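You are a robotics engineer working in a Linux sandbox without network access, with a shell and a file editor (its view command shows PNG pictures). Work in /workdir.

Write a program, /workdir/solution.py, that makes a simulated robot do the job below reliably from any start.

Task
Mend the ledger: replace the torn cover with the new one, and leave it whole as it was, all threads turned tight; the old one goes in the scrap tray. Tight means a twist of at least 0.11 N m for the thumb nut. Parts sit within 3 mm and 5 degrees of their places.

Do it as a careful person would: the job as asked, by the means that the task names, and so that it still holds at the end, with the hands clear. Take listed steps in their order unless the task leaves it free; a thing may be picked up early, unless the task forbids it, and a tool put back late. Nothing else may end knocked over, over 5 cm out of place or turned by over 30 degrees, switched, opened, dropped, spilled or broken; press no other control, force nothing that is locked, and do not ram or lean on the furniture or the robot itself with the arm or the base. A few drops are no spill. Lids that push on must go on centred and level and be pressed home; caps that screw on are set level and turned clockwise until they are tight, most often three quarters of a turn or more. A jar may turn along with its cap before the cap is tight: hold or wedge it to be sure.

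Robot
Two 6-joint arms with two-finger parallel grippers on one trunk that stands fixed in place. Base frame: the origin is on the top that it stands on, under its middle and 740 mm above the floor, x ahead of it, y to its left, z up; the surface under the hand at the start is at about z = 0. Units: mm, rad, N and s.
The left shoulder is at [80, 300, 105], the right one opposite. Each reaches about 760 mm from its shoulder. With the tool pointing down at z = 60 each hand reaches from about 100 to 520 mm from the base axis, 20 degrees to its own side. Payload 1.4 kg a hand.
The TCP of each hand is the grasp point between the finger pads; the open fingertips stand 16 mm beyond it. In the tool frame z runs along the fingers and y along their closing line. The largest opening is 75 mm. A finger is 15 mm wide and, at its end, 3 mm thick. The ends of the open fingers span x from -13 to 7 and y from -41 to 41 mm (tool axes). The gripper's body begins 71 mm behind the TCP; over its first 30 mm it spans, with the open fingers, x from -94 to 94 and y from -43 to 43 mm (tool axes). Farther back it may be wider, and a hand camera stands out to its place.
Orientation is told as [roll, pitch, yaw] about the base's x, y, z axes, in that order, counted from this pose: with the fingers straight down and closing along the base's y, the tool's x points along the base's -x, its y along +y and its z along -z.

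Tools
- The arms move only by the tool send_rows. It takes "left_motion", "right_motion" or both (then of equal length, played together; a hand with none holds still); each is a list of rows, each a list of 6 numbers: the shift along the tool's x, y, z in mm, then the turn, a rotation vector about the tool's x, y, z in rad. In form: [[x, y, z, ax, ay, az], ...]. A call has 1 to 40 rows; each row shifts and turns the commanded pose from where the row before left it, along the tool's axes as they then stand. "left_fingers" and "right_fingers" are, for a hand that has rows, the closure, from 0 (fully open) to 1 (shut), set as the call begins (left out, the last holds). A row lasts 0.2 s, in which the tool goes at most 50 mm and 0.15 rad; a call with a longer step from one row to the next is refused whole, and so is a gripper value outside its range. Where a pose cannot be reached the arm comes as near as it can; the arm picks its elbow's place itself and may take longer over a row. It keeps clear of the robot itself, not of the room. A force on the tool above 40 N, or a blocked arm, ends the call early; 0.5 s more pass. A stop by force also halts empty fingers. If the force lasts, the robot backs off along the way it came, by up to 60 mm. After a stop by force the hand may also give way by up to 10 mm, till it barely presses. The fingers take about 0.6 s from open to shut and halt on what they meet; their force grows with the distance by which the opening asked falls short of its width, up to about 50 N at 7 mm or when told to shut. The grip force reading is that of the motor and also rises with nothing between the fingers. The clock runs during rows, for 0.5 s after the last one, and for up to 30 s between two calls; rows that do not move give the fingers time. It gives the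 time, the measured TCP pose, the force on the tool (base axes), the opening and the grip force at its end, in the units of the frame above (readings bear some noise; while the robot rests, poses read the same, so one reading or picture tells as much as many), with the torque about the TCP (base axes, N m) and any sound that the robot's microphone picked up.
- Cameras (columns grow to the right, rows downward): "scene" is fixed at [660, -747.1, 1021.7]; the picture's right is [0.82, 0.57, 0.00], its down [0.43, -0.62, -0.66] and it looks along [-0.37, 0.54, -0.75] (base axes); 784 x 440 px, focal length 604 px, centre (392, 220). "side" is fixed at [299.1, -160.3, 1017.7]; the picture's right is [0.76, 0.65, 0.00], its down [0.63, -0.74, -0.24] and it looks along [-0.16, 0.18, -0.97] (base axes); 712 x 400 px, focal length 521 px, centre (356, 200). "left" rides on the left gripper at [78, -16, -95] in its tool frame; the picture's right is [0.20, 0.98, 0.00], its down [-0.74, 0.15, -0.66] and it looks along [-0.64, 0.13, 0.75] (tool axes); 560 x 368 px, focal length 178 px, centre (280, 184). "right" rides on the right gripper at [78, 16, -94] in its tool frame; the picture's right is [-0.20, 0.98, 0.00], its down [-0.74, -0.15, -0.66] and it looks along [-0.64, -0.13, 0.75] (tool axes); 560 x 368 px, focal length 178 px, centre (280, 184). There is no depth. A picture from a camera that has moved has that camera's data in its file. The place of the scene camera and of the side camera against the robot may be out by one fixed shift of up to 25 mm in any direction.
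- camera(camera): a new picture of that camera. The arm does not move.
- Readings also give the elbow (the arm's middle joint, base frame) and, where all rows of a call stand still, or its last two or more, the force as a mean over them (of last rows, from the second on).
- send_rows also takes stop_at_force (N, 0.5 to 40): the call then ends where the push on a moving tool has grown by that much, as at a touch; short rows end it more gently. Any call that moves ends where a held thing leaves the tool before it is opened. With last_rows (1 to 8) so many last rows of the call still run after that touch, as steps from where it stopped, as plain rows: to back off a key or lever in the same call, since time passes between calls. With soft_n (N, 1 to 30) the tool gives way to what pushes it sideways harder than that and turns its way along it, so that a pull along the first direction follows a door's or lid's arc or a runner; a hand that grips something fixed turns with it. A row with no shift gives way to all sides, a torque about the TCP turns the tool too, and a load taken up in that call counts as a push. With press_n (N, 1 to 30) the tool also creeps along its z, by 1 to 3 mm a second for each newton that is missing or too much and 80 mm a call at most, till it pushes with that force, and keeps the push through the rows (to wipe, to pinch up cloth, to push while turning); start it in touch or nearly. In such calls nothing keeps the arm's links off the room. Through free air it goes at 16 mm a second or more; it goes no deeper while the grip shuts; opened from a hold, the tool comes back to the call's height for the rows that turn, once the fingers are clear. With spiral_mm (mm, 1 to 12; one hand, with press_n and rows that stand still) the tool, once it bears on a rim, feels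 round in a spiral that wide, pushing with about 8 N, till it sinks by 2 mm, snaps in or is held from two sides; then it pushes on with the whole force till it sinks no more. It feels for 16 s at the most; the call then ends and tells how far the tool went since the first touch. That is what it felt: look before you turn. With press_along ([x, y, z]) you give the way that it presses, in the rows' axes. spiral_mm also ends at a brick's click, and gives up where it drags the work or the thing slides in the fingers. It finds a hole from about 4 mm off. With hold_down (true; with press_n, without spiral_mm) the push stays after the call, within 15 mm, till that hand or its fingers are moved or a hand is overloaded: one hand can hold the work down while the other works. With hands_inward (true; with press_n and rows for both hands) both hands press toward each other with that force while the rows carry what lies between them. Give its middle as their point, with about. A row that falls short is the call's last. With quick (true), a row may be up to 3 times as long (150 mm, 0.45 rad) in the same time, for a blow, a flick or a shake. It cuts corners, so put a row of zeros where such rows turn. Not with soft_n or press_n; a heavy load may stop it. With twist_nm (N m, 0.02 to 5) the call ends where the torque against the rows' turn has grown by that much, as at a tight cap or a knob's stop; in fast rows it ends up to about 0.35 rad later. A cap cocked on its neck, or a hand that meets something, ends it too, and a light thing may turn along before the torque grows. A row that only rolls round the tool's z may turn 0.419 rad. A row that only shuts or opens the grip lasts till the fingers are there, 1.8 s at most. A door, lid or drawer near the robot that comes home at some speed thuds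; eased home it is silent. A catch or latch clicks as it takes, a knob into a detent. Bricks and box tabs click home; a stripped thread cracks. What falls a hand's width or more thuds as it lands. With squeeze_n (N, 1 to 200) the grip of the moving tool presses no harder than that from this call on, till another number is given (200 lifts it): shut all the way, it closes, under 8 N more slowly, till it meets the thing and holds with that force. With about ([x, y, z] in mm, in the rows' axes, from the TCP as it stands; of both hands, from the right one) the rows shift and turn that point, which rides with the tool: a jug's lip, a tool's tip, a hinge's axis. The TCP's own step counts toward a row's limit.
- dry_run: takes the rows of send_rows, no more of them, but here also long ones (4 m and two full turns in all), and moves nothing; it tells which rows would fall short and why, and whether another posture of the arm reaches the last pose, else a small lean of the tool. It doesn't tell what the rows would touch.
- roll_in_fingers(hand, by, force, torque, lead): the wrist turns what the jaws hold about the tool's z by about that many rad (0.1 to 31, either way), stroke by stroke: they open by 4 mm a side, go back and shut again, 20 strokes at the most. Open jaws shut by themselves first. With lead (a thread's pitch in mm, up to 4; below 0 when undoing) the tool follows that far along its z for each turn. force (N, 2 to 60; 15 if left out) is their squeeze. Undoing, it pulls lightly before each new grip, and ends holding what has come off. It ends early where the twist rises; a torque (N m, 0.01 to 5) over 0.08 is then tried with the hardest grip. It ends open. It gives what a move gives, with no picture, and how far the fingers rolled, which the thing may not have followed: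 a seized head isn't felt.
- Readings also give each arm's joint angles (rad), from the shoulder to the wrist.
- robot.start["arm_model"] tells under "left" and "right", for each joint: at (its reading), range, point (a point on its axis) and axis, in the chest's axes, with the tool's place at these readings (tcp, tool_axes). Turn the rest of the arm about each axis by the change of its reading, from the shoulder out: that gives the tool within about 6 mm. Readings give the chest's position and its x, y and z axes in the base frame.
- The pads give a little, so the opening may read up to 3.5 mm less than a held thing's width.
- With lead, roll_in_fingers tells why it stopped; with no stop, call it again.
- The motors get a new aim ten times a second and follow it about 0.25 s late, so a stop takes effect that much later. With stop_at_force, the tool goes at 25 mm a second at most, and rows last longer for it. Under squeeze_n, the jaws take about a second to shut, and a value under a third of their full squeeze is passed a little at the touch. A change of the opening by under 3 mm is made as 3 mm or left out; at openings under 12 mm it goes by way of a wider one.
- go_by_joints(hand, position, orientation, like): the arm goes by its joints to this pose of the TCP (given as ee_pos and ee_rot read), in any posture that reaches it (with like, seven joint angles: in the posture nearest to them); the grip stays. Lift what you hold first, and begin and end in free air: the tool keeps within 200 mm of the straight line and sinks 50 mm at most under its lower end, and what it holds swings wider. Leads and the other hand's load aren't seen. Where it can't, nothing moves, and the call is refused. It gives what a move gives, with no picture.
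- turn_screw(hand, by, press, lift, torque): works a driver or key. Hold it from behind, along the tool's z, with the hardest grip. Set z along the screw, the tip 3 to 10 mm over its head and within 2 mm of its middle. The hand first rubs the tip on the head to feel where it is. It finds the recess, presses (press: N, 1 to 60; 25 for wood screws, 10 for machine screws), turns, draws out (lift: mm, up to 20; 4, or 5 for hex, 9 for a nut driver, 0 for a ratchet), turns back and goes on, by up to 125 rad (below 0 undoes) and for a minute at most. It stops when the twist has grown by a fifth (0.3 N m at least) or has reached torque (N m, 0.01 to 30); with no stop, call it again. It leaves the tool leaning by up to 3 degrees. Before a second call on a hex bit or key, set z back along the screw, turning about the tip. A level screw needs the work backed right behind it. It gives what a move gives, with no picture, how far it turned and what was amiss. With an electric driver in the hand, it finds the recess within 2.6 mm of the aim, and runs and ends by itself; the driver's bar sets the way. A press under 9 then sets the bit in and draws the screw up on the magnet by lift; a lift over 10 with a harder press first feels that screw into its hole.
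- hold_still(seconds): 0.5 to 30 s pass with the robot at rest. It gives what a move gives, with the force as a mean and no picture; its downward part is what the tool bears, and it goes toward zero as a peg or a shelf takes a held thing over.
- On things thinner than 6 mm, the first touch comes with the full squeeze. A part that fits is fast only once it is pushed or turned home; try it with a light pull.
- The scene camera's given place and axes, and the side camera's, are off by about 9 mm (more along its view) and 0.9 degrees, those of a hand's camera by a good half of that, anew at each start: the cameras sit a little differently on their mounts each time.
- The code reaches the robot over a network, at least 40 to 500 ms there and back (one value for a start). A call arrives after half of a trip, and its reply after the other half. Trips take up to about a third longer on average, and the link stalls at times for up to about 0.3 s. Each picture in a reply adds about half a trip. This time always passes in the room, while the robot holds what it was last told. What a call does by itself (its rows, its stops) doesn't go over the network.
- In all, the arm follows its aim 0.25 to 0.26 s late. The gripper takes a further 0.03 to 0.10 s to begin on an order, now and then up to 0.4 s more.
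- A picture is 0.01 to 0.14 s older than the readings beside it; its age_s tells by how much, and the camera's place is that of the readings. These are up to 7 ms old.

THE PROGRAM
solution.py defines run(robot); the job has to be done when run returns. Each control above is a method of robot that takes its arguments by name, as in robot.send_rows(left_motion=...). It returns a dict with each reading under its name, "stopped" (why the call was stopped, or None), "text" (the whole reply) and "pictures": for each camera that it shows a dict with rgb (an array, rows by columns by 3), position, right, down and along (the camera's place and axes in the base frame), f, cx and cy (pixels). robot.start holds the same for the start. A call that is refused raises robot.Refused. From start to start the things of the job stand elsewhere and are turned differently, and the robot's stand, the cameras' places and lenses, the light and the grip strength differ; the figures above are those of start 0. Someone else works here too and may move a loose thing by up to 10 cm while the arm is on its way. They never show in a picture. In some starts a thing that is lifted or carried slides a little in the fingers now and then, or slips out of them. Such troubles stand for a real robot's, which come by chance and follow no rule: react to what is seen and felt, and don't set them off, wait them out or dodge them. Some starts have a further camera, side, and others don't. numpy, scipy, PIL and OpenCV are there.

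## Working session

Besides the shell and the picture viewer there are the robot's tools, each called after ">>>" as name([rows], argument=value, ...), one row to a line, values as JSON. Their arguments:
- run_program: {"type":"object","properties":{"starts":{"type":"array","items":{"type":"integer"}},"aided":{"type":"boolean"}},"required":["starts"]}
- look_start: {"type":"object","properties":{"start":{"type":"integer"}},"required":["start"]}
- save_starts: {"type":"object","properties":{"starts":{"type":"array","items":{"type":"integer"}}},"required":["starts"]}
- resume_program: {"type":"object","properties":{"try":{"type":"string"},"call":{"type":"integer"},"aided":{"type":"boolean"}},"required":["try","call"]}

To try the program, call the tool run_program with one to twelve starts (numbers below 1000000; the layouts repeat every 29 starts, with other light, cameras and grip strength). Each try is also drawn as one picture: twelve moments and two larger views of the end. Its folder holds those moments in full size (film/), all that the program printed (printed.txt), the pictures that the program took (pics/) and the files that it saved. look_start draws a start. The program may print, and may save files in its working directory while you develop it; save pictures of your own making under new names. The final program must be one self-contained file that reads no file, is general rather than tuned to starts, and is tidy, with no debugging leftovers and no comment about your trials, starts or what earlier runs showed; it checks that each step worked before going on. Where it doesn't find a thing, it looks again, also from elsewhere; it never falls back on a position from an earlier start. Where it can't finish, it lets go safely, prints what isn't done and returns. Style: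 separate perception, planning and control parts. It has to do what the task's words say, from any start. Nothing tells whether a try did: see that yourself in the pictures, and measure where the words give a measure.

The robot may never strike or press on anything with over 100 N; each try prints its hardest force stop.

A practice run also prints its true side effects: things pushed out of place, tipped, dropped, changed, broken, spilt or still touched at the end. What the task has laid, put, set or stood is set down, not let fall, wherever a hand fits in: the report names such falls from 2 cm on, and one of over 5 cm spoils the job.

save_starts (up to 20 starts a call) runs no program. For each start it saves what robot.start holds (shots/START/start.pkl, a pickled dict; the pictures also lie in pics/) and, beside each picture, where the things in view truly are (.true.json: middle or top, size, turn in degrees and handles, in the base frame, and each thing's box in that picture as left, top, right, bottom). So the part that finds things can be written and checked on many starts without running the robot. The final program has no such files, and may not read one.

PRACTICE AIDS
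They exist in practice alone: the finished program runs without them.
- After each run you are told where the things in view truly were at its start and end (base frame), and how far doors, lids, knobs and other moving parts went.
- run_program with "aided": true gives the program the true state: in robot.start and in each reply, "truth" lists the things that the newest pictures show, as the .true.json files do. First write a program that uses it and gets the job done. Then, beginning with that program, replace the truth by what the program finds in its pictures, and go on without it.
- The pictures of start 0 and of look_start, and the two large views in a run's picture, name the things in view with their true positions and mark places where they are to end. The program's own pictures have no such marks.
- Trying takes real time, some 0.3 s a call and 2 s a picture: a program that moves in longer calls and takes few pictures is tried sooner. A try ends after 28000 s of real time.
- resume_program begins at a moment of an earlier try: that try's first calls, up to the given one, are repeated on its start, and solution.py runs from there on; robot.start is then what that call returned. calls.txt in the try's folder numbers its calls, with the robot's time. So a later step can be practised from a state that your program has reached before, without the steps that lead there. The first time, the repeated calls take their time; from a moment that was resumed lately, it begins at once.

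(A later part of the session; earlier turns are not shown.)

>>> run_program(starts=[1002,1005,1008,1011,1014,1016,1018,1020,1025,1028,1033,1038], aided=true)

```text
start 1002: the program ran to its end; ended at 1053 s after 363 calls; force stops 0; side effects: none; picture: runs/069_start1002/film.png
truly, at the start (base frame, mm): post-bound ledger middle [242.0, -7.0, 23.0], turned 114.0 degrees; new cover middle [302.0, -238.0, 6.0], turned 90.0 degrees; thumb nut middle [277.0, 85.0, 46.0], turned 114.0 degrees; thumb nut middle [150.0, 28.0, 46.0], turned 114.0 degrees; torn cover middle [242.0, -7.0, 33.0], turned 114.0 degrees; scrap top [305.0, 295.0, 4.0], turned 90.0 degrees; scrap tray middle [305.0, 295.0, 14.0], turned 90.0 degrees; pocket volume middle [305.0, -434.0, 62.0], turned 90.0 degrees; pocket volume middle [305.0, -488.0, 62.0], turned 90.0 degrees; sorting stand middle [305.0, -515.0, 19.0], turned 90.0 degrees; pocket volume middle [305.0, -542.0, 62.0], turned -90.0 degrees; pocket volume middle [305.0, -596.0, 62.0], turned 90.0 degrees
truly, at the end (base frame, mm): post-bound ledger middle [243.0, -7.0, 23.0], turned 114.0 degrees; new cover middle [244.0, -8.0, 33.0], turned 114.0 degrees; thumb nut middle [279.0, 85.0, 46.0], turned -34.0 degrees; thumb nut middle [151.0, 28.0, 46.0], turned -130.0 degrees; torn cover middle [303.0, 290.0, 10.0], turned 90.0 degrees; scrap top [305.0, 295.0, 4.0], turned 90.0 degrees; pocket volume middle [305.0, -434.0, 62.0], turned 90.0 degrees; pocket volume middle [305.0, -488.0, 62.0], turned 90.0 degrees; scrap tray middle [305.0, 295.0, 14.0], turned 90.0 degrees; pocket volume middle [305.0, -542.0, 62.0], turned -90.0 degrees; sorting stand middle [305.0, -515.0, 19.0], turned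 90.0 degrees; pocket volume middle [305.0, -596.0, 62.0], turned 90.0 degrees; teak book case middle [285.0, -760.0, 40.0], turned 90.0 degrees
the thumb nut slipped from the left hand
The ledger is mended.
calls 364 sim 1053 real 893 troubles 1

start 1005: the program ran to its end; ended at 1034 s after 381 calls; force stops 0; side effects: none; picture: runs/069_start1005/film.png
truly, at the start (base frame, mm): post-bound ledger middle [357.0, 42.0, 23.0], turned 95.0 degrees; new cover middle [283.0, -216.0, 6.0], turned 42.0 degrees; thumb nut middle [421.0, 117.0, 46.0], turned 95.0 degrees; thumb nut middle [282.0, 106.0, 46.0], turned 95.0 degrees; torn cover middle [357.0, 42.0, 33.0], turned 95.0 degrees; scrap top [305.0, 295.0, 4.0], turned 90.0 degrees; scrap tray middle [305.0, 295.0, 14.0], turned 90.0 degrees; pocket volume middle [305.0, -434.0, 62.0], turned 90.0 degrees; pocket volume middle [305.0, -488.0, 62.0], turned 90.0 degrees; sorting stand middle [305.0, -515.0, 19.0], turned 90.0 degrees; pocket volume middle [305.0, -542.0, 62.0], turned -90.0 degrees
truly, at the end (base frame, mm): post-bound ledger middle [352.0, 47.0, 23.0], turned 96.0 degrees; new cover middle [353.0, 47.0, 33.0], turned 96.0 degrees; thumb nut middle [415.0, 123.0, 46.0], turned 174.0 degrees; thumb nut middle [275.0, 110.0, 46.0], turned -33.0 degrees; torn cover middle [304.0, 292.0, 10.0], turned 90.0 degrees; scrap top [305.0, 295.0, 4.0], turned 90.0 degrees; pocket volume middle [305.0, -434.0, 62.0], turned 90.0 degrees; pocket volume middle [305.0, -488.0, 62.0], turned 90.0 degrees; scrap tray middle [305.0, 295.0, 14.0], turned 90.0 degrees; pocket volume middle [305.0, -542.0, 62.0], turned -90.0 degrees; sorting stand middle [305.0, -515.0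, 19.0], turned 90.0 degrees; pocket volume middle [305.0, -596.0, 62.0], turned 90.0 degrees; teak book case middle [285.0, -760.0, 40.0], turned 90.0 degrees
the thumb nut slipped from the left hand
The ledger is mended.
calls 382 sim 1034 real 904 troubles 1

start 1008: the program ran to its end; ended at 1435 s after 508 calls; force stops 0; side effects: none; picture: runs/069_start1008/film.png
truly, at the start (base frame, mm): post-bound ledger middle [259.0, 0.0, 23.0], turned 106.0 degrees; new cover middle [281.0, -277.0, 6.0], turned 174.0 degrees; thumb nut middle [308.0, 86.0, 46.0], turned 106.0 degrees; thumb nut middle [173.0, 48.0, 46.0], turned 106.0 degrees; torn cover middle [259.0, 0.0, 33.0], turned 106.0 degrees; scrap top [255.0, 245.0, 4.0], turned 90.0 degrees; scrap tray middle [255.0, 245.0, 14.0], turned 90.0 degrees; pocket volume middle [255.0, -484.0, 62.0], turned 90.0 degrees; pocket volume middle [255.0, -538.0, 62.0], turned 90.0 degrees; sorting stand middle [255.0, -565.0, 19.0], turned 90.0 degrees; pocket volume middle [255.0, -592.0, 62.0], turned -90.0 degrees; pocket volume middle [255.0, -646.0, 62.0], turned 90.0 degrees
truly, at the end (base frame, mm): post-bound ledger middle [259.0, -1.0, 23.0], turned 106.0 degrees; new cover middle [259.0, -1.0, 33.0], turned 106.0 degrees; thumb nut middle [307.0, 86.0, 46.0], turned -142.0 degrees; thumb nut middle [173.0, 47.0, 46.0], turned 139.0 degrees; torn cover middle [256.0, 249.0, 10.0], turned -90.0 degrees; scrap top [255.0, 245.0, 4.0], turned 90.0 degrees; pocket volume middle [255.0, -484.0, 62.0], turned 90.0 degrees; scrap tray middle [255.0, 245.0, 14.0], turned 90.0 degrees; pocket volume middle [255.0, -538.0, 62.0], turned 90.0 degrees; pocket volume middle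 [255.0, -592.0, 62.0], turned -90.0 degrees; sorting stand middle [255.0, -565.0, 19.0], turned 90.0 degrees; pocket volume middle [255.0, -646.0, 62.0], turned 90.0 degrees
the thumb nut slipped from the left hand
the thumb nut is not where it was
the thumb nut slipped from the right hand
the thumb nut slipped from the left hand
The ledger is mended.
calls 509 sim 1434 real 1140 troubles 4

start 1011: the program ran to its end; ended at 1155 s after 445 calls; force stops 0; side effects: none; picture: runs/069_start1011/film.png
truly, at the start (base frame, mm): post-bound ledger middle [240.0, -37.0, 23.0], turned 82.0 degrees; new cover middle [283.0, -293.0, 6.0], turned 56.0 degrees; thumb nut middle [319.0, 22.0, 46.0], turned 82.0 degrees; thumb nut middle [180.0, 41.0, 46.0], turned 82.0 degrees; torn cover middle [240.0, -37.0, 33.0], turned 82.0 degrees; scrap top [305.0, 195.0, 4.0], turned 90.0 degrees; scrap tray middle [305.0, 195.0, 14.0], turned 90.0 degrees; pocket volume middle [305.0, -534.0, 62.0], turned 90.0 degrees; pocket volume middle [305.0, -588.0, 62.0], turned 90.0 degrees; sorting stand middle [305.0, -615.0, 19.0], turned 90.0 degrees; pocket volume middle [305.0, -642.0, 62.0], turned -90.0 degrees; pocket volume middle [305.0, -696.0, 62.0], turned 90.0 degrees
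truly, at the end (base frame, mm): post-bound ledger middle [234.0, -28.0, 23.0], turned 83.0 degrees; new cover middle [233.0, -27.0, 33.0], turned 83.0 degrees; thumb nut middle [311.0, 33.0, 46.0], turned 13.0 degrees; thumb nut middle [172.0, 49.0, 46.0], turned -139.0 degrees; torn cover middle [304.0, 191.0, 10.0], turned 90.0 degrees; scrap top [305.0, 195.0, 4.0], turned 90.0 degrees; pocket volume middle [305.0, -534.0, 62.0], turned 90.0 degrees; scrap tray middle [305.0, 195.0, 14.0], turned 90.0 degrees; pocket volume middle [305.0, -588.0, 62.0], turned 90.0 degrees; sorting stand middle [305.0, -615.0, 19.0], turned 90.0 degrees; pocket volume middle [305.0, -642.0, 62.0], turned -90.0 degrees; pocket volume middle [305.0, -696.0, 62.0], turned 90.0 degrees
the thumb nut slipped from the left hand
the thumb nut slipped from the left hand
the thumb nut slipped from the left hand
The ledger is mended.
calls 446 sim 1155 real 977 troubles 3

start 1014: the program ran to its end; ended at 1175 s after 414 calls; force stops 0; side effects: none; picture: runs/069_start1014/film.png
truly, at the start (base frame, mm): post-bound ledger middle [252.0, 57.0, 23.0], turned 88.0 degrees; new cover middle [274.0, -261.0, 6.0], turned 51.0 degrees; thumb nut middle [325.0, 124.0, 46.0], turned 88.0 degrees; thumb nut middle [185.0, 128.0, 46.0], turned 88.0 degrees; torn cover middle [252.0, 57.0, 33.0], turned 88.0 degrees; scrap top [305.0, 295.0, 4.0], turned 90.0 degrees; scrap tray middle [305.0, 295.0, 14.0], turned 90.0 degrees; pocket volume middle [305.0, -434.0, 62.0], turned 90.0 degrees; pocket volume middle [305.0, -488.0, 62.0], turned 90.0 degrees; sorting stand middle [305.0, -515.0, 19.0], turned 90.0 degrees; pocket volume middle [305.0, -542.0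, 62.0], turned -90.0 degrees; pocket volume middle [305.0, -596.0, 62.0], turned 90.0 degrees
truly, at the end (base frame, mm): post-bound ledger middle [253.0, 58.0, 23.0], turned 87.0 degrees; new cover middle [252.0, 58.0, 33.0], turned 88.0 degrees; thumb nut middle [326.0, 125.0, 46.0], turned -150.0 degrees; thumb nut middle [186.0, 131.0, 46.0], turned -54.0 degrees; torn cover middle [306.0, 290.0, 10.0], turned 90.0 degrees; scrap top [305.0, 295.0, 4.0], turned 90.0 degrees; pocket volume middle [305.0, -434.0, 62.0], turned 90.0 degrees; pocket volume middle [305.0, -488.0, 62.0], turned 90.0 degrees; scrap tray middle [305.0, 295.0, 14.0], turned 90.0 degrees; pocket volume middle [305.0, -542.0, 62.0], turned -90.0 degrees; sorting stand middle [305.0, -515.0, 19.0], turned 90.0 degrees; pocket volume middle [305.0, -596.0, 62.0], turned 90.0 degrees; teak book case middle [285.0, -760.0, 40.0], turned 90.0 degrees
the thumb nut slipped from the left hand
the new cover is not where it was
The ledger is mended.
calls 415 sim 1174 real 1008 troubles 2

start 1016: the program ran to its end; ended at 1148 s after 412 calls; force stops 0; side effects: none; picture: runs/069_start1016/film.png
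truly, at the start (base frame, mm): post-bound ledger middle [212.0, -33.0, 23.0], turned 79.0 degrees; new cover middle [282.0, -294.0, 6.0], turned 77.0 degrees; thumb nut middle [294.0, 21.0, 46.0], turned 79.0 degrees; thumb nut middle [157.0, 49.0, 46.0], turned 79.0 degrees; torn cover middle [212.0, -33.0, 33.0], turned 79.0 degrees; scrap top [305.0, 245.0, 4.0], turned 90.0 degrees; scrap tray middle [305.0, 245.0, 14.0], turned 90.0 degrees; pocket volume middle [305.0, -484.0, 62.0], turned 90.0 degrees; pocket volume middle [305.0, -538.0, 62.0], turned 90.0 degrees; sorting stand middle [305.0, -565.0, 19.0], turned 90.0 degrees; pocket volume middle [305.0, -592.0, 62.0], turned -90.0 degrees; pocket volume middle [305.0, -646.0, 62.0], turned 90.0 degrees
truly, at the end (base frame, mm): post-bound ledger middle [206.0, -27.0, 23.0], turned 80.0 degrees; new cover middle [206.0, -27.0, 33.0], turned 80.0 degrees; thumb nut middle [287.0, 29.0, 46.0], turned 158.0 degrees; thumb nut middle [149.0, 54.0, 46.0], turned 28.0 degrees; torn cover middle [308.0, 242.0, 10.0], turned 90.0 degrees; scrap top [305.0, 245.0, 4.0], turned 90.0 degrees; pocket volume middle [305.0, -484.0, 62.0], turned 90.0 degrees; scrap tray middle [305.0, 245.0, 14.0], turned 90.0 degrees; pocket volume middle [305.0, -538.0, 62.0], turned 90.0 degrees; pocket volume middle [305.0, -592.0, 62.0], turned -90.0 degrees; sorting stand middle [305.0, -565.0, 19.0], turned 90.0 degrees; pocket volume middle [305.0, -646.0, 62.0], turned 90.0 degrees
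the thumb nut slipped from the left hand
the thumb nut slipped from the left hand
The ledger is mended.
calls 413 sim 1148 real 971 troubles 2

start 1018: the program ran to its end; ended at 1047 s after 366 calls; force stops 0; side effects: none; picture: runs/069_start1018/film.png
truly, at the start (base frame, mm): post-bound ledger middle [284.0, -14.0, 23.0], turned 85.0 degrees; new cover middle [279.0, -272.0, 6.0], turned 161.0 degrees; thumb nut middle [360.0, 50.0, 46.0], turned 85.0 degrees; thumb nut middle [220.0, 61.0, 46.0], turned 85.0 degrees; torn cover middle [284.0, -14.0, 33.0], turned 85.0 degrees; scrap top [255.0, 245.0, 4.0], turned 90.0 degrees; scrap tray middle [255.0, 245.0, 14.0], turned 90.0 degrees; pocket volume middle [255.0, -484.0, 62.0], turned 90.0 degrees; pocket volume middle [255.0, -538.0, 62.0], turned 90.0 degrees; sorting stand middle [255.0, -565.0, 19.0], turned 90.0 degrees; pocket volume middle [255.0, -592.0, 62.0], turned -90.0 degrees; pocket volume middle [255.0, -646.0, 62.0], turned 90.0 degrees
truly, at the end (base frame, mm): post-bound ledger middle [285.0, -14.0, 23.0], turned 86.0 degrees; new cover middle [285.0, -14.0, 33.0], turned 86.0 degrees; thumb nut middle [360.0, 50.0, 46.0], turned 177.0 degrees; thumb nut middle [220.0, 60.0, 46.0], turned -164.0 degrees; torn cover middle [254.0, 241.0, 10.0], turned 90.0 degrees; scrap top [255.0, 245.0, 4.0], turned 90.0 degrees; pocket volume middle [255.0, -484.0, 62.0], turned 90.0 degrees; scrap tray middle [255.0, 245.0, 14.0], turned 90.0 degrees; pocket volume middle [255.0, -538.0, 62.0], turned 90.0 degrees; pocket volume middle [255.0, -592.0, 62.0], turned -90.0 degrees; sorting stand middle [255.0, -565.0, 19.0], turned 90.0 degrees; pocket volume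 middle [255.0, -646.0, 62.0], turned 90.0 degrees
The ledger is mended.
calls 367 sim 1047 real 917 troubles 0

start 1020: the program ran to its end; ended at 1338 s after 544 calls; force stops 0; side effects: none; picture: runs/069_start1020/film.png
truly, at the start (base frame, mm): post-bound ledger middle [241.0, -78.0, 23.0], turned 79.0 degrees; new cover middle [336.0, -324.0, 6.0], turned 1.0 degrees; thumb nut middle [322.0, -23.0, 46.0], turned 79.0 degrees; thumb nut middle [185.0, 3.0, 46.0], turned 79.0 degrees; torn cover middle [241.0, -78.0, 33.0], turned 79.0 degrees; scrap top [305.0, 195.0, 4.0], turned 90.0 degrees; scrap tray middle [305.0, 195.0, 14.0], turned 90.0 degrees; pocket volume middle [305.0, -534.0, 62.0], turned 90.0 degrees; pocket volume middle [305.0, -588.0, 62.0], turned 90.0 degrees; sorting stand middle [305.0, -615.0, 19.0], turned 90.0 degrees; pocket volume middle [305.0, -642.0, 62.0], turned -90.0 degrees; pocket volume middle [305.0, -696.0, 62.0], turned 90.0 degrees
truly, at the end (base frame, mm): post-bound ledger middle [244.0, -80.0, 23.0], turned 78.0 degrees; new cover middle [245.0, -81.0, 33.0], turned 78.0 degrees; thumb nut middle [328.0, -27.0, 46.0], turned -153.0 degrees; thumb nut middle [191.0, 3.0, 46.0], turned -39.0 degrees; torn cover middle [303.0, 192.0, 10.0], turned 90.0 degrees; scrap top [305.0, 195.0, 4.0], turned 90.0 degrees; pocket volume middle [305.0, -534.0, 62.0], turned 90.0 degrees; scrap tray middle [305.0, 195.0, 14.0], turned 90.0 degrees; pocket volume middle [305.0, -588.0, 62.0], turned 90.0 degrees; sorting stand middle [305.0, -615.0, 19.0], turned 90.0 degrees; pocket volume middle [305.0, -642.0, 62.0], turned -90.0 degrees; pocket volume middle [305.0, -696.0, 62.0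], turned 90.0 degrees
the thumb nut slipped from the left hand
the thumb nut slipped from the left hand
the nut does not take on its thread
the thumb nut slipped from the left hand
the thumb nut is not where it was
the nut does not take on its thread
The ledger is mended.
calls 545 sim 1338 real 1119 troubles 6

start 1025: the program ran to its end; ended at 1306 s after 442 calls; force stops 0; side effects: none; picture: runs/069_start1025/film.png
truly, at the start (base frame, mm): post-bound ledger middle [190.0, 75.0, 23.0], turned 86.0 degrees; new cover middle [244.0, -195.0, 6.0], turned 97.0 degrees; thumb nut middle [265.0, 139.0, 46.0], turned 86.0 degrees; thumb nut middle [125.0, 150.0, 46.0], turned 86.0 degrees; torn cover middle [190.0, 75.0, 33.0], turned 86.0 degrees; scrap top [255.0, 345.0, 4.0], turned 90.0 degrees; pocket volume middle [255.0, -384.0, 62.0], turned 90.0 degrees; scrap tray middle [255.0, 345.0, 14.0], turned 90.0 degrees; pocket volume middle [255.0, -438.0, 62.0], turned 90.0 degrees; sorting stand middle [255.0, -465.0, 19.0], turned 90.0 degrees; pocket volume middle [255.0, -492.0, 62.0], turned -90.0 degrees; pocket volume middle [255.0, -546.0, 62.0], turned 90.0 degrees
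truly, at the end (base frame, mm): post-bound ledger middle [191.0, 69.0, 23.0], turned 84.0 degrees; new cover middle [192.0, 69.0, 33.0], turned 84.0 degrees; thumb nut middle [268.0, 131.0, 46.0], turned -149.0 degrees; thumb nut middle [128.0, 146.0, 46.0], turned -168.0 degrees; torn cover middle [258.0, 341.0, 10.0], turned 90.0 degrees; scrap top [255.0, 345.0, 4.0], turned 90.0 degrees; pocket volume middle [255.0, -384.0, 62.0], turned 90.0 degrees; pocket volume middle [255.0, -438.0, 62.0], turned 90.0 degrees; scrap tray middle [255.0, 345.0, 14.0], turned 90.0 degrees; pocket volume middle [255.0, -492.0, 62.0], turned -90.0 degrees; sorting stand middle [255.0, -465.0, 19.0], turned 90.0 degrees; pocket volume middle [255.0, -546.0, 62.0], turned 90.0 degrees; teak book case middle [235.0, -710.0, 40.0], turned 90.0 degrees
the nut does not take on its thread
The ledger is mended.
calls 443 sim 1306 real 1143 troubles 1

start 1028: the program ran to its end; ended at 1355 s after 491 calls; force stops 0; side effects: none; picture: runs/069_start1028/film.png
truly, at the start (base frame, mm): post-bound ledger middle [261.0, -31.0, 23.0], turned 79.0 degrees; new cover middle [270.0, -308.0, 6.0], turned 108.0 degrees; thumb nut middle [343.0, 24.0, 46.0], turned 79.0 degrees; thumb nut middle [206.0, 50.0, 46.0], turned 79.0 degrees; torn cover middle [261.0, -31.0, 33.0], turned 79.0 degrees; scrap top [255.0, 245.0, 4.0], turned 90.0 degrees; scrap tray middle [255.0, 245.0, 14.0], turned 90.0 degrees; pocket volume middle [255.0, -484.0, 62.0], turned 90.0 degrees; pocket volume middle [255.0, -538.0, 62.0], turned 90.0 degrees; sorting stand middle [255.0, -565.0, 19.0], turned 90.0 degrees; pocket volume middle [255.0, -592.0, 62.0], turned -90.0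 degrees; pocket volume middle [255.0, -646.0, 62.0], turned 90.0 degrees
truly, at the end (base frame, mm): post-bound ledger middle [259.0, -28.0, 23.0], turned 80.0 degrees; new cover middle [260.0, -28.0, 33.0], turned 80.0 degrees; thumb nut middle [340.0, 28.0, 46.0], turned -69.0 degrees; thumb nut middle [203.0, 53.0, 46.0], turned 41.0 degrees; torn cover middle [259.0, 244.0, 10.0], turned 90.0 degrees; scrap top [255.0, 247.0, 4.0], turned 90.0 degrees; pocket volume middle [255.0, -484.0, 62.0], turned 90.0 degrees; scrap tray middle [255.0, 247.0, 14.0], turned 90.0 degrees; pocket volume middle [255.0, -538.0, 62.0], turned 90.0 degrees; pocket volume middle [255.0, -592.0, 62.0], turned -90.0 degrees; sorting stand middle [255.0, -565.0, 19.0], turned 90.0 degrees; pocket volume middle [255.0, -646.0, 62.0], turned 90.0 degrees
the thumb nut slipped from the left hand
the thumb nut slipped from the left hand
the thumb nut is not where it was
The ledger is mended.
calls 492 sim 1355 real 1072 troubles 3

start 1033: the program ran to its end; ended at 1264 s after 401 calls; force stops 0; side effects: none; picture: runs/069_start1033/film.png
truly, at the start (base frame, mm): post-bound ledger middle [223.0, 96.0, 23.0], turned 71.0 degrees; new cover middle [224.0, -163.0, 6.0], turned 86.0 degrees; thumb nut middle [312.0, 139.0, 46.0], turned 71.0 degrees; thumb nut middle [179.0, 184.0, 46.0], turned 71.0 degrees; torn cover middle [223.0, 96.0, 33.0], turned 71.0 degrees; scrap top [255.0, 345.0, 4.0], turned 90.0 degrees; pocket volume middle [255.0, -384.0, 62.0], turned 90.0 degrees; scrap tray middle [255.0, 345.0, 14.0], turned 90.0 degrees; pocket volume middle [255.0, -438.0, 62.0], turned 90.0 degrees; sorting stand middle [255.0, -465.0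, 19.0], turned 90.0 degrees; pocket volume middle [255.0, -492.0, 62.0], turned -90.0 degrees; pocket volume middle [255.0, -546.0, 62.0], turned 90.0 degrees
truly, at the end (base frame, mm): post-bound ledger middle [223.0, 98.0, 23.0], turned 71.0 degrees; new cover middle [223.0, 98.0, 33.0], turned 71.0 degrees; thumb nut middle [312.0, 140.0, 46.0], turned -12.0 degrees; thumb nut middle [180.0, 187.0, 46.0], turned 134.0 degrees; torn cover middle [257.0, 341.0, 10.0], turned 90.0 degrees; scrap top [255.0, 345.0, 4.0], turned 90.0 degrees; pocket volume middle [255.0, -384.0, 62.0], turned 90.0 degrees; pocket volume middle [255.0, -438.0, 62.0], turned 90.0 degrees; scrap tray middle [255.0, 345.0, 14.0], turned 90.0 degrees; pocket volume middle [255.0, -492.0, 62.0], turned -90.0 degrees; sorting stand middle [255.0, -465.0, 19.0], turned 90.0 degrees; pocket volume middle [255.0, -546.0, 62.0], turned 90.0 degrees; teak book case middle [235.0, -710.0, 40.0], turned 90.0 degrees
The ledger is mended.
calls 402 sim 1264 real 1116 troubles 0

start 1038: the program ran to its end; ended at 546 s after 215 calls; force stops 0; side effects: none; picture: runs/069_start1038/film.png
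truly, at the start (base frame, mm): post-bound ledger middle [193.0, -13.0, 23.0], turned 71.0 degrees; new cover middle [264.0, -289.0, 6.0], turned -86.0 degrees; thumb nut middle [282.0, 31.0, 46.0], turned 71.0 degrees; thumb nut middle [149.0, 76.0, 46.0], turned 71.0 degrees; torn cover middle [193.0, -12.0, 33.0], turned 71.0 degrees; scrap top [255.0, 245.0, 4.0], turned 90.0 degrees; scrap tray middle [255.0, 245.0, 14.0], turned 90.0 degrees; pocket volume middle [255.0, -484.0, 62.0], turned 90.0 degrees; pocket volume middle [255.0, -538.0, 62.0], turned 90.0 degrees; sorting stand middle [255.0, -565.0, 19.0], turned 90.0 degrees; pocket volume middle [255.0, -592.0, 62.0], turned -90.0 degrees; pocket volume middle [255.0, -646.0, 62.0], turned 90.0 degrees
truly, at the end (base frame, mm): post-bound ledger middle [196.0, -13.0, 23.0], turned 71.0 degrees; new cover middle [264.0, -289.0, 6.0], turned -86.0 degrees; thumb nut middle [285.0, 29.0, 46.0], turned 71.0 degrees; thumb nut middle [170.0, 79.0, 46.0], turned -147.0 degrees; torn cover middle [196.0, -13.0, 33.0], turned 71.0 degrees; scrap top [255.0, 245.0, 4.0], turned 90.0 degrees; pocket volume middle [255.0, -484.0, 62.0], turned 90.0 degrees; scrap tray middle [255.0, 245.0, 14.0], turned 90.0 degrees; pocket volume middle [255.0, -538.0, 62.0], turned 90.0 degrees; pocket volume middle [255.0, -592.0, 62.0], turned -90.0 degrees; sorting stand middle [255.0, -565.0, 19.0], turned 90.0 degrees; pocket volume middle [255.0, -646.0, 62.0], turned 90.0 degrees
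the thumb nut slipped from the left hand
the thumb nut slipped from the left hand
no hand can take the thumb nut
no hand can take the thumb nut
no hand can take the thumb nut
no hand can take the thumb nut
no hand can take the thumb nut
the thumb nut is not where it was
no hand can take the thumb nut
no hand can take the thumb nut
Not done: the torn cover is not in the scrap tray; the new cover is not on the ledger; the thumb nuts are not both tight on the new cover
calls 216 sim 546 real 404 troubles 10
```

```bash
cd /workdir && awk '/INJECT/{c++} c>=1' runs/069_start1038/trace.txt | cut -c1-210 | head -120
```

```text
 82 INJECT thumb nut 1 21
 83   send l {'opening': 40} (153.6 77.7 77.9 y47.8 t1.5) lag [-0.1 -0.9 0.1 | 0.0 -0.4 -0.8] F [ 0.13 -0.71  0.32] M [ 0.01 -0.01  0.04] w 39.6 
 83 !! trouble the thumb nut slipped from the left hand
 83 == clear_hands t=251
 84   send l {'opening': 42} (153.8 77.9 78.1 y47.9 t1.7) lag [-0.4 -1.0 0.0 | -0.1 -0.2 -0.9] F [-0.62 -0.01 -0.11] M [-0.02 -0.01  0.03] w 42.8 
 84 STEP recover_nut at call 84
 84 == find t=252 thumb nut
 86 sight l thumb nut True SIDE (152.4 77.5 46.0 y133.2 t0.0) 15/0.62 17/0.65 17/0.71 15/0.62 15/0.58 20/0.83 18/0.69 <284 30 39 y71 t0> <152 76 45 y-167 t0>
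 86 STEP recover_nut at call 86
 86 == recover_nut t=259 0
 86 == pick_nut t=259 thumb nut
 86 == close_in t=259 left thumb nut
 87   send l {'opening': 40.0} (153.5 77.5 87.0 y-135.6 t0.2) lag [0.2 0.7 0.4 | 0.2 0.0 -1.1] F [ 0.56 -2.05  0.66] M [0.02 0.02 0.02] w 39.6 
 88 sight l thumb nut True  (153.7 77.7 46.0 y133.2 t0.0) 15/0.62 14/0.58 12/0.50 16/0.67 13/0.59 11/0.46 17/0.71 23/1.00 <284 30 39 y71 t0> <152 76 45 y-167 t0>
 90 sight l thumb nut True  (153.9 78.3 46.0 y133.2 t0.0) 16/0.67 12/0.63 11/0.46 16/0.62 11/0.69 13/0.54 17/0.71 23/1.00 <284 30 39 y71 t0> <152 76 45 y-167 t0>
 94   settled [0.1 -0.1 0.8 | 0.1 0.2 0.1]
 96   send l {'stop_at_force': 4} (154.5 75.7 63.1 y-137.1 t0.4) lag [-0.2 0.9 -1.3 | -0.1 0.2 -0.9] F [0.2 0.3 0.9] M [0.   0.   0.03] w 39.6 
 97   send l {'opening': 0} (153.3 77.3 62.1 y-137.3 t0.2) lag [0.7 -0.9 -0.6 | 0.4 0.1 -0.9] F [-0.02 -0.77  1.38] M [0.06 0.   0.02] w 23.0 
 97 == put_aside t=277 left
 97 == carry t=277 left
 99 held thumb nut None <285 29 39 y71 t0> <152 76 56 y-167 t0>
 99   settled [0.0 0.5 -0.4 | 0.3 0.2 -0.3]
 99 INJECT thumb nut 8 27
101   send l {'opening': 40} (177.9 84.3 72.8 y-108.4 t0.4) lag [1.0 -1.5 0.4 | 0.3 0.1 -0.2] F [-1.9  1.4 -1.4] M [-0.02  0.02 -0.03] w 40.0 
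101 !! trouble the thumb nut slipped from the left hand
101 == clear_hands t=283
102   send l {'opening': 42} (178.7 83.5 72.9 y-108.3 t0.4) lag [0.5 -0.5 0.3 | 0.3 0.1 -0.3] F [-0.42  1.17 -0.61] M [-0.04 -0.04 -0.01] w 42.8 
103 STEP recover_nut at call 103
103 == find t=286 thumb nut
105 sight l thumb nut False   0/0.00 0/0.00 0/0.00 
107 sight l thumb nut False   11/0.92 8/0.53 10/0.71 12/0.92 10/0.77 8/0.62 8/0.73 11/1.00 13/0.93 
109 sight l thumb nut False   7/0.64 8/1.00 8/1.00 
111 sight l thumb nut False   0/0.00 0/0.00 0/0.00 
113 sight l thumb nut False   0/0.00 0/0.00 0/0.00 
117 sight l thumb nut False   0/0.00 18/0.69 21/0.81 18/0.69 13/0.50 13/0.54 12/0.46 0/0.00 20/0.83 0/0.00 
119 sight l thumb nut False   0/0.00 6/0.40 11/0.61 10/0.56 13/0.87 10/0.71 11/0.79 12/1.00 0/0.00 
121 sight l thumb nut False   5/0.45 8/1.00 8/1.00 
123 sight l thumb nut False   0/0.00 0/0.00 0/0.00 
125 sight l thumb nut False   0/0.00 0/0.00 0/0.00 
127 sight l thumb nut False   0/0.00 0/0.00 0/0.00 
129 sight l thumb nut False   0/0.00 11/0.85 10/0.71 11/1.00 11/0.92 9/0.75 8/0.80 11/1.00 6/0.60 
131 sight l thumb nut False   0/0.00 0/0.00 7/0.88 
133 sight l thumb nut False   0/0.00 0/0.00 0/0.00 
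135 sight l thumb nut False   0/0.00 0/0.00 1/0.10 
138 sight l thumb nut False   0/0.00 0/0.00 0/0.00 
140 sight l thumb nut False   0/0.00 9/0.64 11/0.69 12/1.00 12/0.71 7/0.78 8/0.67 11/1.00 11/0.92 
142 sight l thumb nut False   6/0.60 12/0.46 12/0.46 12/0.46 13/0.50 17/0.71 12/0.50 9/1.00 23/1.00 9/1.00 
144 sight l thumb nut False   0/0.00 0/0.00 0/0.00 
146 sight l thumb nut False   0/0.00 0/0.00 1/0.09 
148 sight l thumb nut False   0/0.00 8/0.50 0/0.00 0/0.00 5/0.71 14/0.58 12/0.67 0/0.00 23/0.96 20/0.83 0/0.00 
150 sight l thumb nut False   0/0.00 6/0.50 5/0.33 12/0.60 13/0.81 14/0.78 3/0.20 0/0.00 11/1.00 0/0.00 
152 sight l thumb nut False   7/0.58 9/1.00 9/1.00 
154 sight l thumb nut False   0/0.00 0/0.00 0/0.00 
156 sight l thumb nut False   0/0.00 0/0.00 0/0.00 
158 sight l thumb nut False   0/0.00 0/0.00 0/0.00 
160 sight l thumb nut False   0/0.00 13/0.50 10/0.38 17/0.65 17/0.65 13/0.54 14/0.54 0/0.00 11/0.85 0/0.00 
162 sight l thumb nut False   0/0.00 0/0.00 0/0.00 
164 sight l thumb nut False   0/0.00 12/0.92 12/0.80 13/1.00 13/1.00 9/0.90 10/0.91 11/1.00 13/1.00 
166 sight l thumb nut False   0/0.00 0/0.00 0/0.00 
169 sight r thumb nut True SIDE (345.0 -629.3 -0.0 y-27.1 t0.0) 0/0.00 19/0.79 17/0.71 14/0.54 19/0.73 16/0.62 22/0.85 13/0.54 14/0.54 10/0.42 15/0.58 14/0.54 14/0.54 <285 29 39 y71 t0> <170 79 39 y-147 t0>
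171 sight r thumb nut True SIDE (407.1 -576.9 0.0 y31.6 t0.0) 11/0.85 21/0.88 18/0.75 23/0.88 22/0.85 16/0.62 20/0.77 18/0.69 19/0.79 14/0.58 12/0.50 20/0.83 15/0.58 <285 29 39 y71 t0> <170 79 39 y-147 t0>
171 STEP recover_nut at call 171
171 == recover_nut t=438 0
171 == pick_nut t=438 thumb nut
171 !! trouble no hand can take the thumb nut
171 == clear_hands t=438
172   send r {'opening': 74.9} (269.4 -514.6 150.2 y-14.8 t0.2) lag [0.5 0.7 -0.3 | 0.2 0.1 0.2] F [-0.23  0.42 -0.3 ] M [ 0.01 -0.02 -0.05] w 74.9 
172 STEP recover_nut at call 172
172 == find t=441 thumb nut
174 sight r thumb nut False SIDE  12/0.50 19/0.73 19/0.73 16/0.62 19/0.73 20/0.77 17/0.65 8/0.35 16/0.67 
176 sight r thumb nut True SIDE (308.1 -606.5 0.0 y85.8 t0.0) 8/0.57 18/0.69 14/0.58 12/0.50 16/0.67 16/0.62 12/0.50 15/0.58 16/0.67 21/0.81 20/0.83 21/0.81 20/0.77 <285 29 39 y71 t0> <170 79 39 y-147 t0>
176 STEP recover_nut at call 176
176 == recover_nut t=452 0
176 == pick_nut t=452 thumb nut
176 !! trouble no hand can take the thumb nut
176 == clear_hands t=452
177   send r {'opening': 74.9} (313.2 -478.8 148.3 y-3.6 t0.6) lag [-0.8 0.2 1.6 | -0.2 0.6 -0.5] F [ 1.08 -0.47  0.62] M [-0.01 -0.01  0.05] w 74.9 
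177 STEP recover_nut at call 177
177 == find t=455 thumb nut
179 sight r thumb nut True SIDE (372.8 -625.1 24.4 y-70.0 t0.0) 13/0.50 22/0.85 19/0.79 23/0.88 21/0.88 22/0.92 20/0.83 17/0.71 13/0.50 21/0.88 19/0.79 18/0.69 19/0.73 <285 29 39 y71 t0> <170 79 39 y-147 t0>
179 STEP recover_nut at call 179
179 == recover_nut t=457 0
179 == pick_nut t=457 thumb nut
179 !! trouble no hand can take the thumb nut
179 == clear_hands t=457
180   send r {'opening': 74.9} (280.9 -544.7 150.7 y-16.6 t0.1) lag [-0.3 -0.1 -0.4 | 0.1 0.1 0.1] F [ 0.32 -0.16  0.  ] M [-0.02  0.02  0.02] w 74.9 
180 STEP recover_nut at call 180
180 == find t=459 thumb nut
182 sight r thumb nut True SIDE (320.5 -443.1 -0.0 y6.0 t0.0) 5/0.19 9/0.35 11/0.42 13/0.54 13/0.50 10/0.42 10/0.42 21/0.81 19/0.73 18/0.69 19/0.73 17/0.71 16/0.67 <285 29 39 y71 t0> <170 79 39 y-147 t0>
182 STEP recover_nut at call 182
182 == recover_nut t=466 0
182 == pick_nut t=466 thumb nut
182 !! trouble no hand can take the thumb nut
182 == clear_hands t=466
183   send r {'opening': 74.9} (375.6 -586.9 106.9 y33.5 t0.2) lag [0.5 0.5 -1.7 | 0.1 -0.1 0.5] F [-1.77  1.39 -0.97] M [-0.04  0.   -0.05] w 74.9 
183 STEP recover_nut at call 183
183 == find t=469 thumb nut
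185 sight r thumb nut True SIDE (339.0 -622.4 25.0 y-13.3 t0.0) 13/0.54 22/0.85 0/0.00 20/0.77 19/0.79 10/0.62 22/0.85 15/0.62 13/0.50 12/0.50 14/0.58 18/0.69 12/0.50 <285 29 39 y71 t0> <170 79 39 y-147 t0>
185 STEP recover_nut at call 185
185 == recover_nut t=475 0
185 == pick_nut t=475 thumb nut
185 !! trouble no hand can take the thumb nut
185 == clear_hands t=475
186   send r {'opening': 74.9} (344.5 -456.8 134.6 y-29.2 t0.2) lag [2.4 0.2 0.3 | -0.0 0.1 0.3] F [-0.92  0.84 -0.54] M [ 0.03  0.   -0.03] w 74.9 
186 STEP recover_nut at call 186
186 == find t=478 thumb nut
188 sight r thumb nut True SIDE (408.8 -581.1 -0.0 y34.9 t0.0) 17/0.65 22/0.85 18/0.69 23/0.88 22/0.85 23/0.88 19/0.79 18/0.75 16/0.67 16/0.67 17/0.71 20/0.83 20/0.83 <285 29 39 y71 t0> <170 79 39 y-147 t0>
188 STEP recover_nut at call 188
188 == recover_nut t=481 0
188 == pick_nut t=481 thumb nut
190 sight r new cover True  (262.1 -288.6 0.0 y-86.5 t0.0) 206/0.99 <264 -289 0 y-86 t0>
192 sight r new cover True  (262.8 -289.7 0.0 y-86.5 t0.0) 209/1.00 <264 -289 0 y-86 t0>
194 sight r new cover True  (261.8 -289.6 0.0 y-86.6 t0.0) 201/1.00 <264 -289 0 y-86 t0>
196 sight r new cover True  (262.7 -288.9 0.0 y-86.6 t0.0) 183/0.95 <264 -289 0 y-86 t0>
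198 sight r new cover True  (262.0 -288.6 0.0 y-86.4 t0.0) 204/1.00 <264 -289 0 y-86 t0>
198 == close_in t=503 right thumb nut
199   send r {'opening': 40.0} (408.7 -580.2 70.9 y-87.9 t0.2) lag [-0.0 -0.7 -0.4 | -0.1 -0.2 -0.0] F [-0.19  0.08 -0.29] M [0.02 0.05 0.  ] w 40.0 
201 sight r thumb nut False SIDE  1/0.06 2/0.15 
201 !! trouble the thumb nut is not where it was
201 == clear_hands t=510
```

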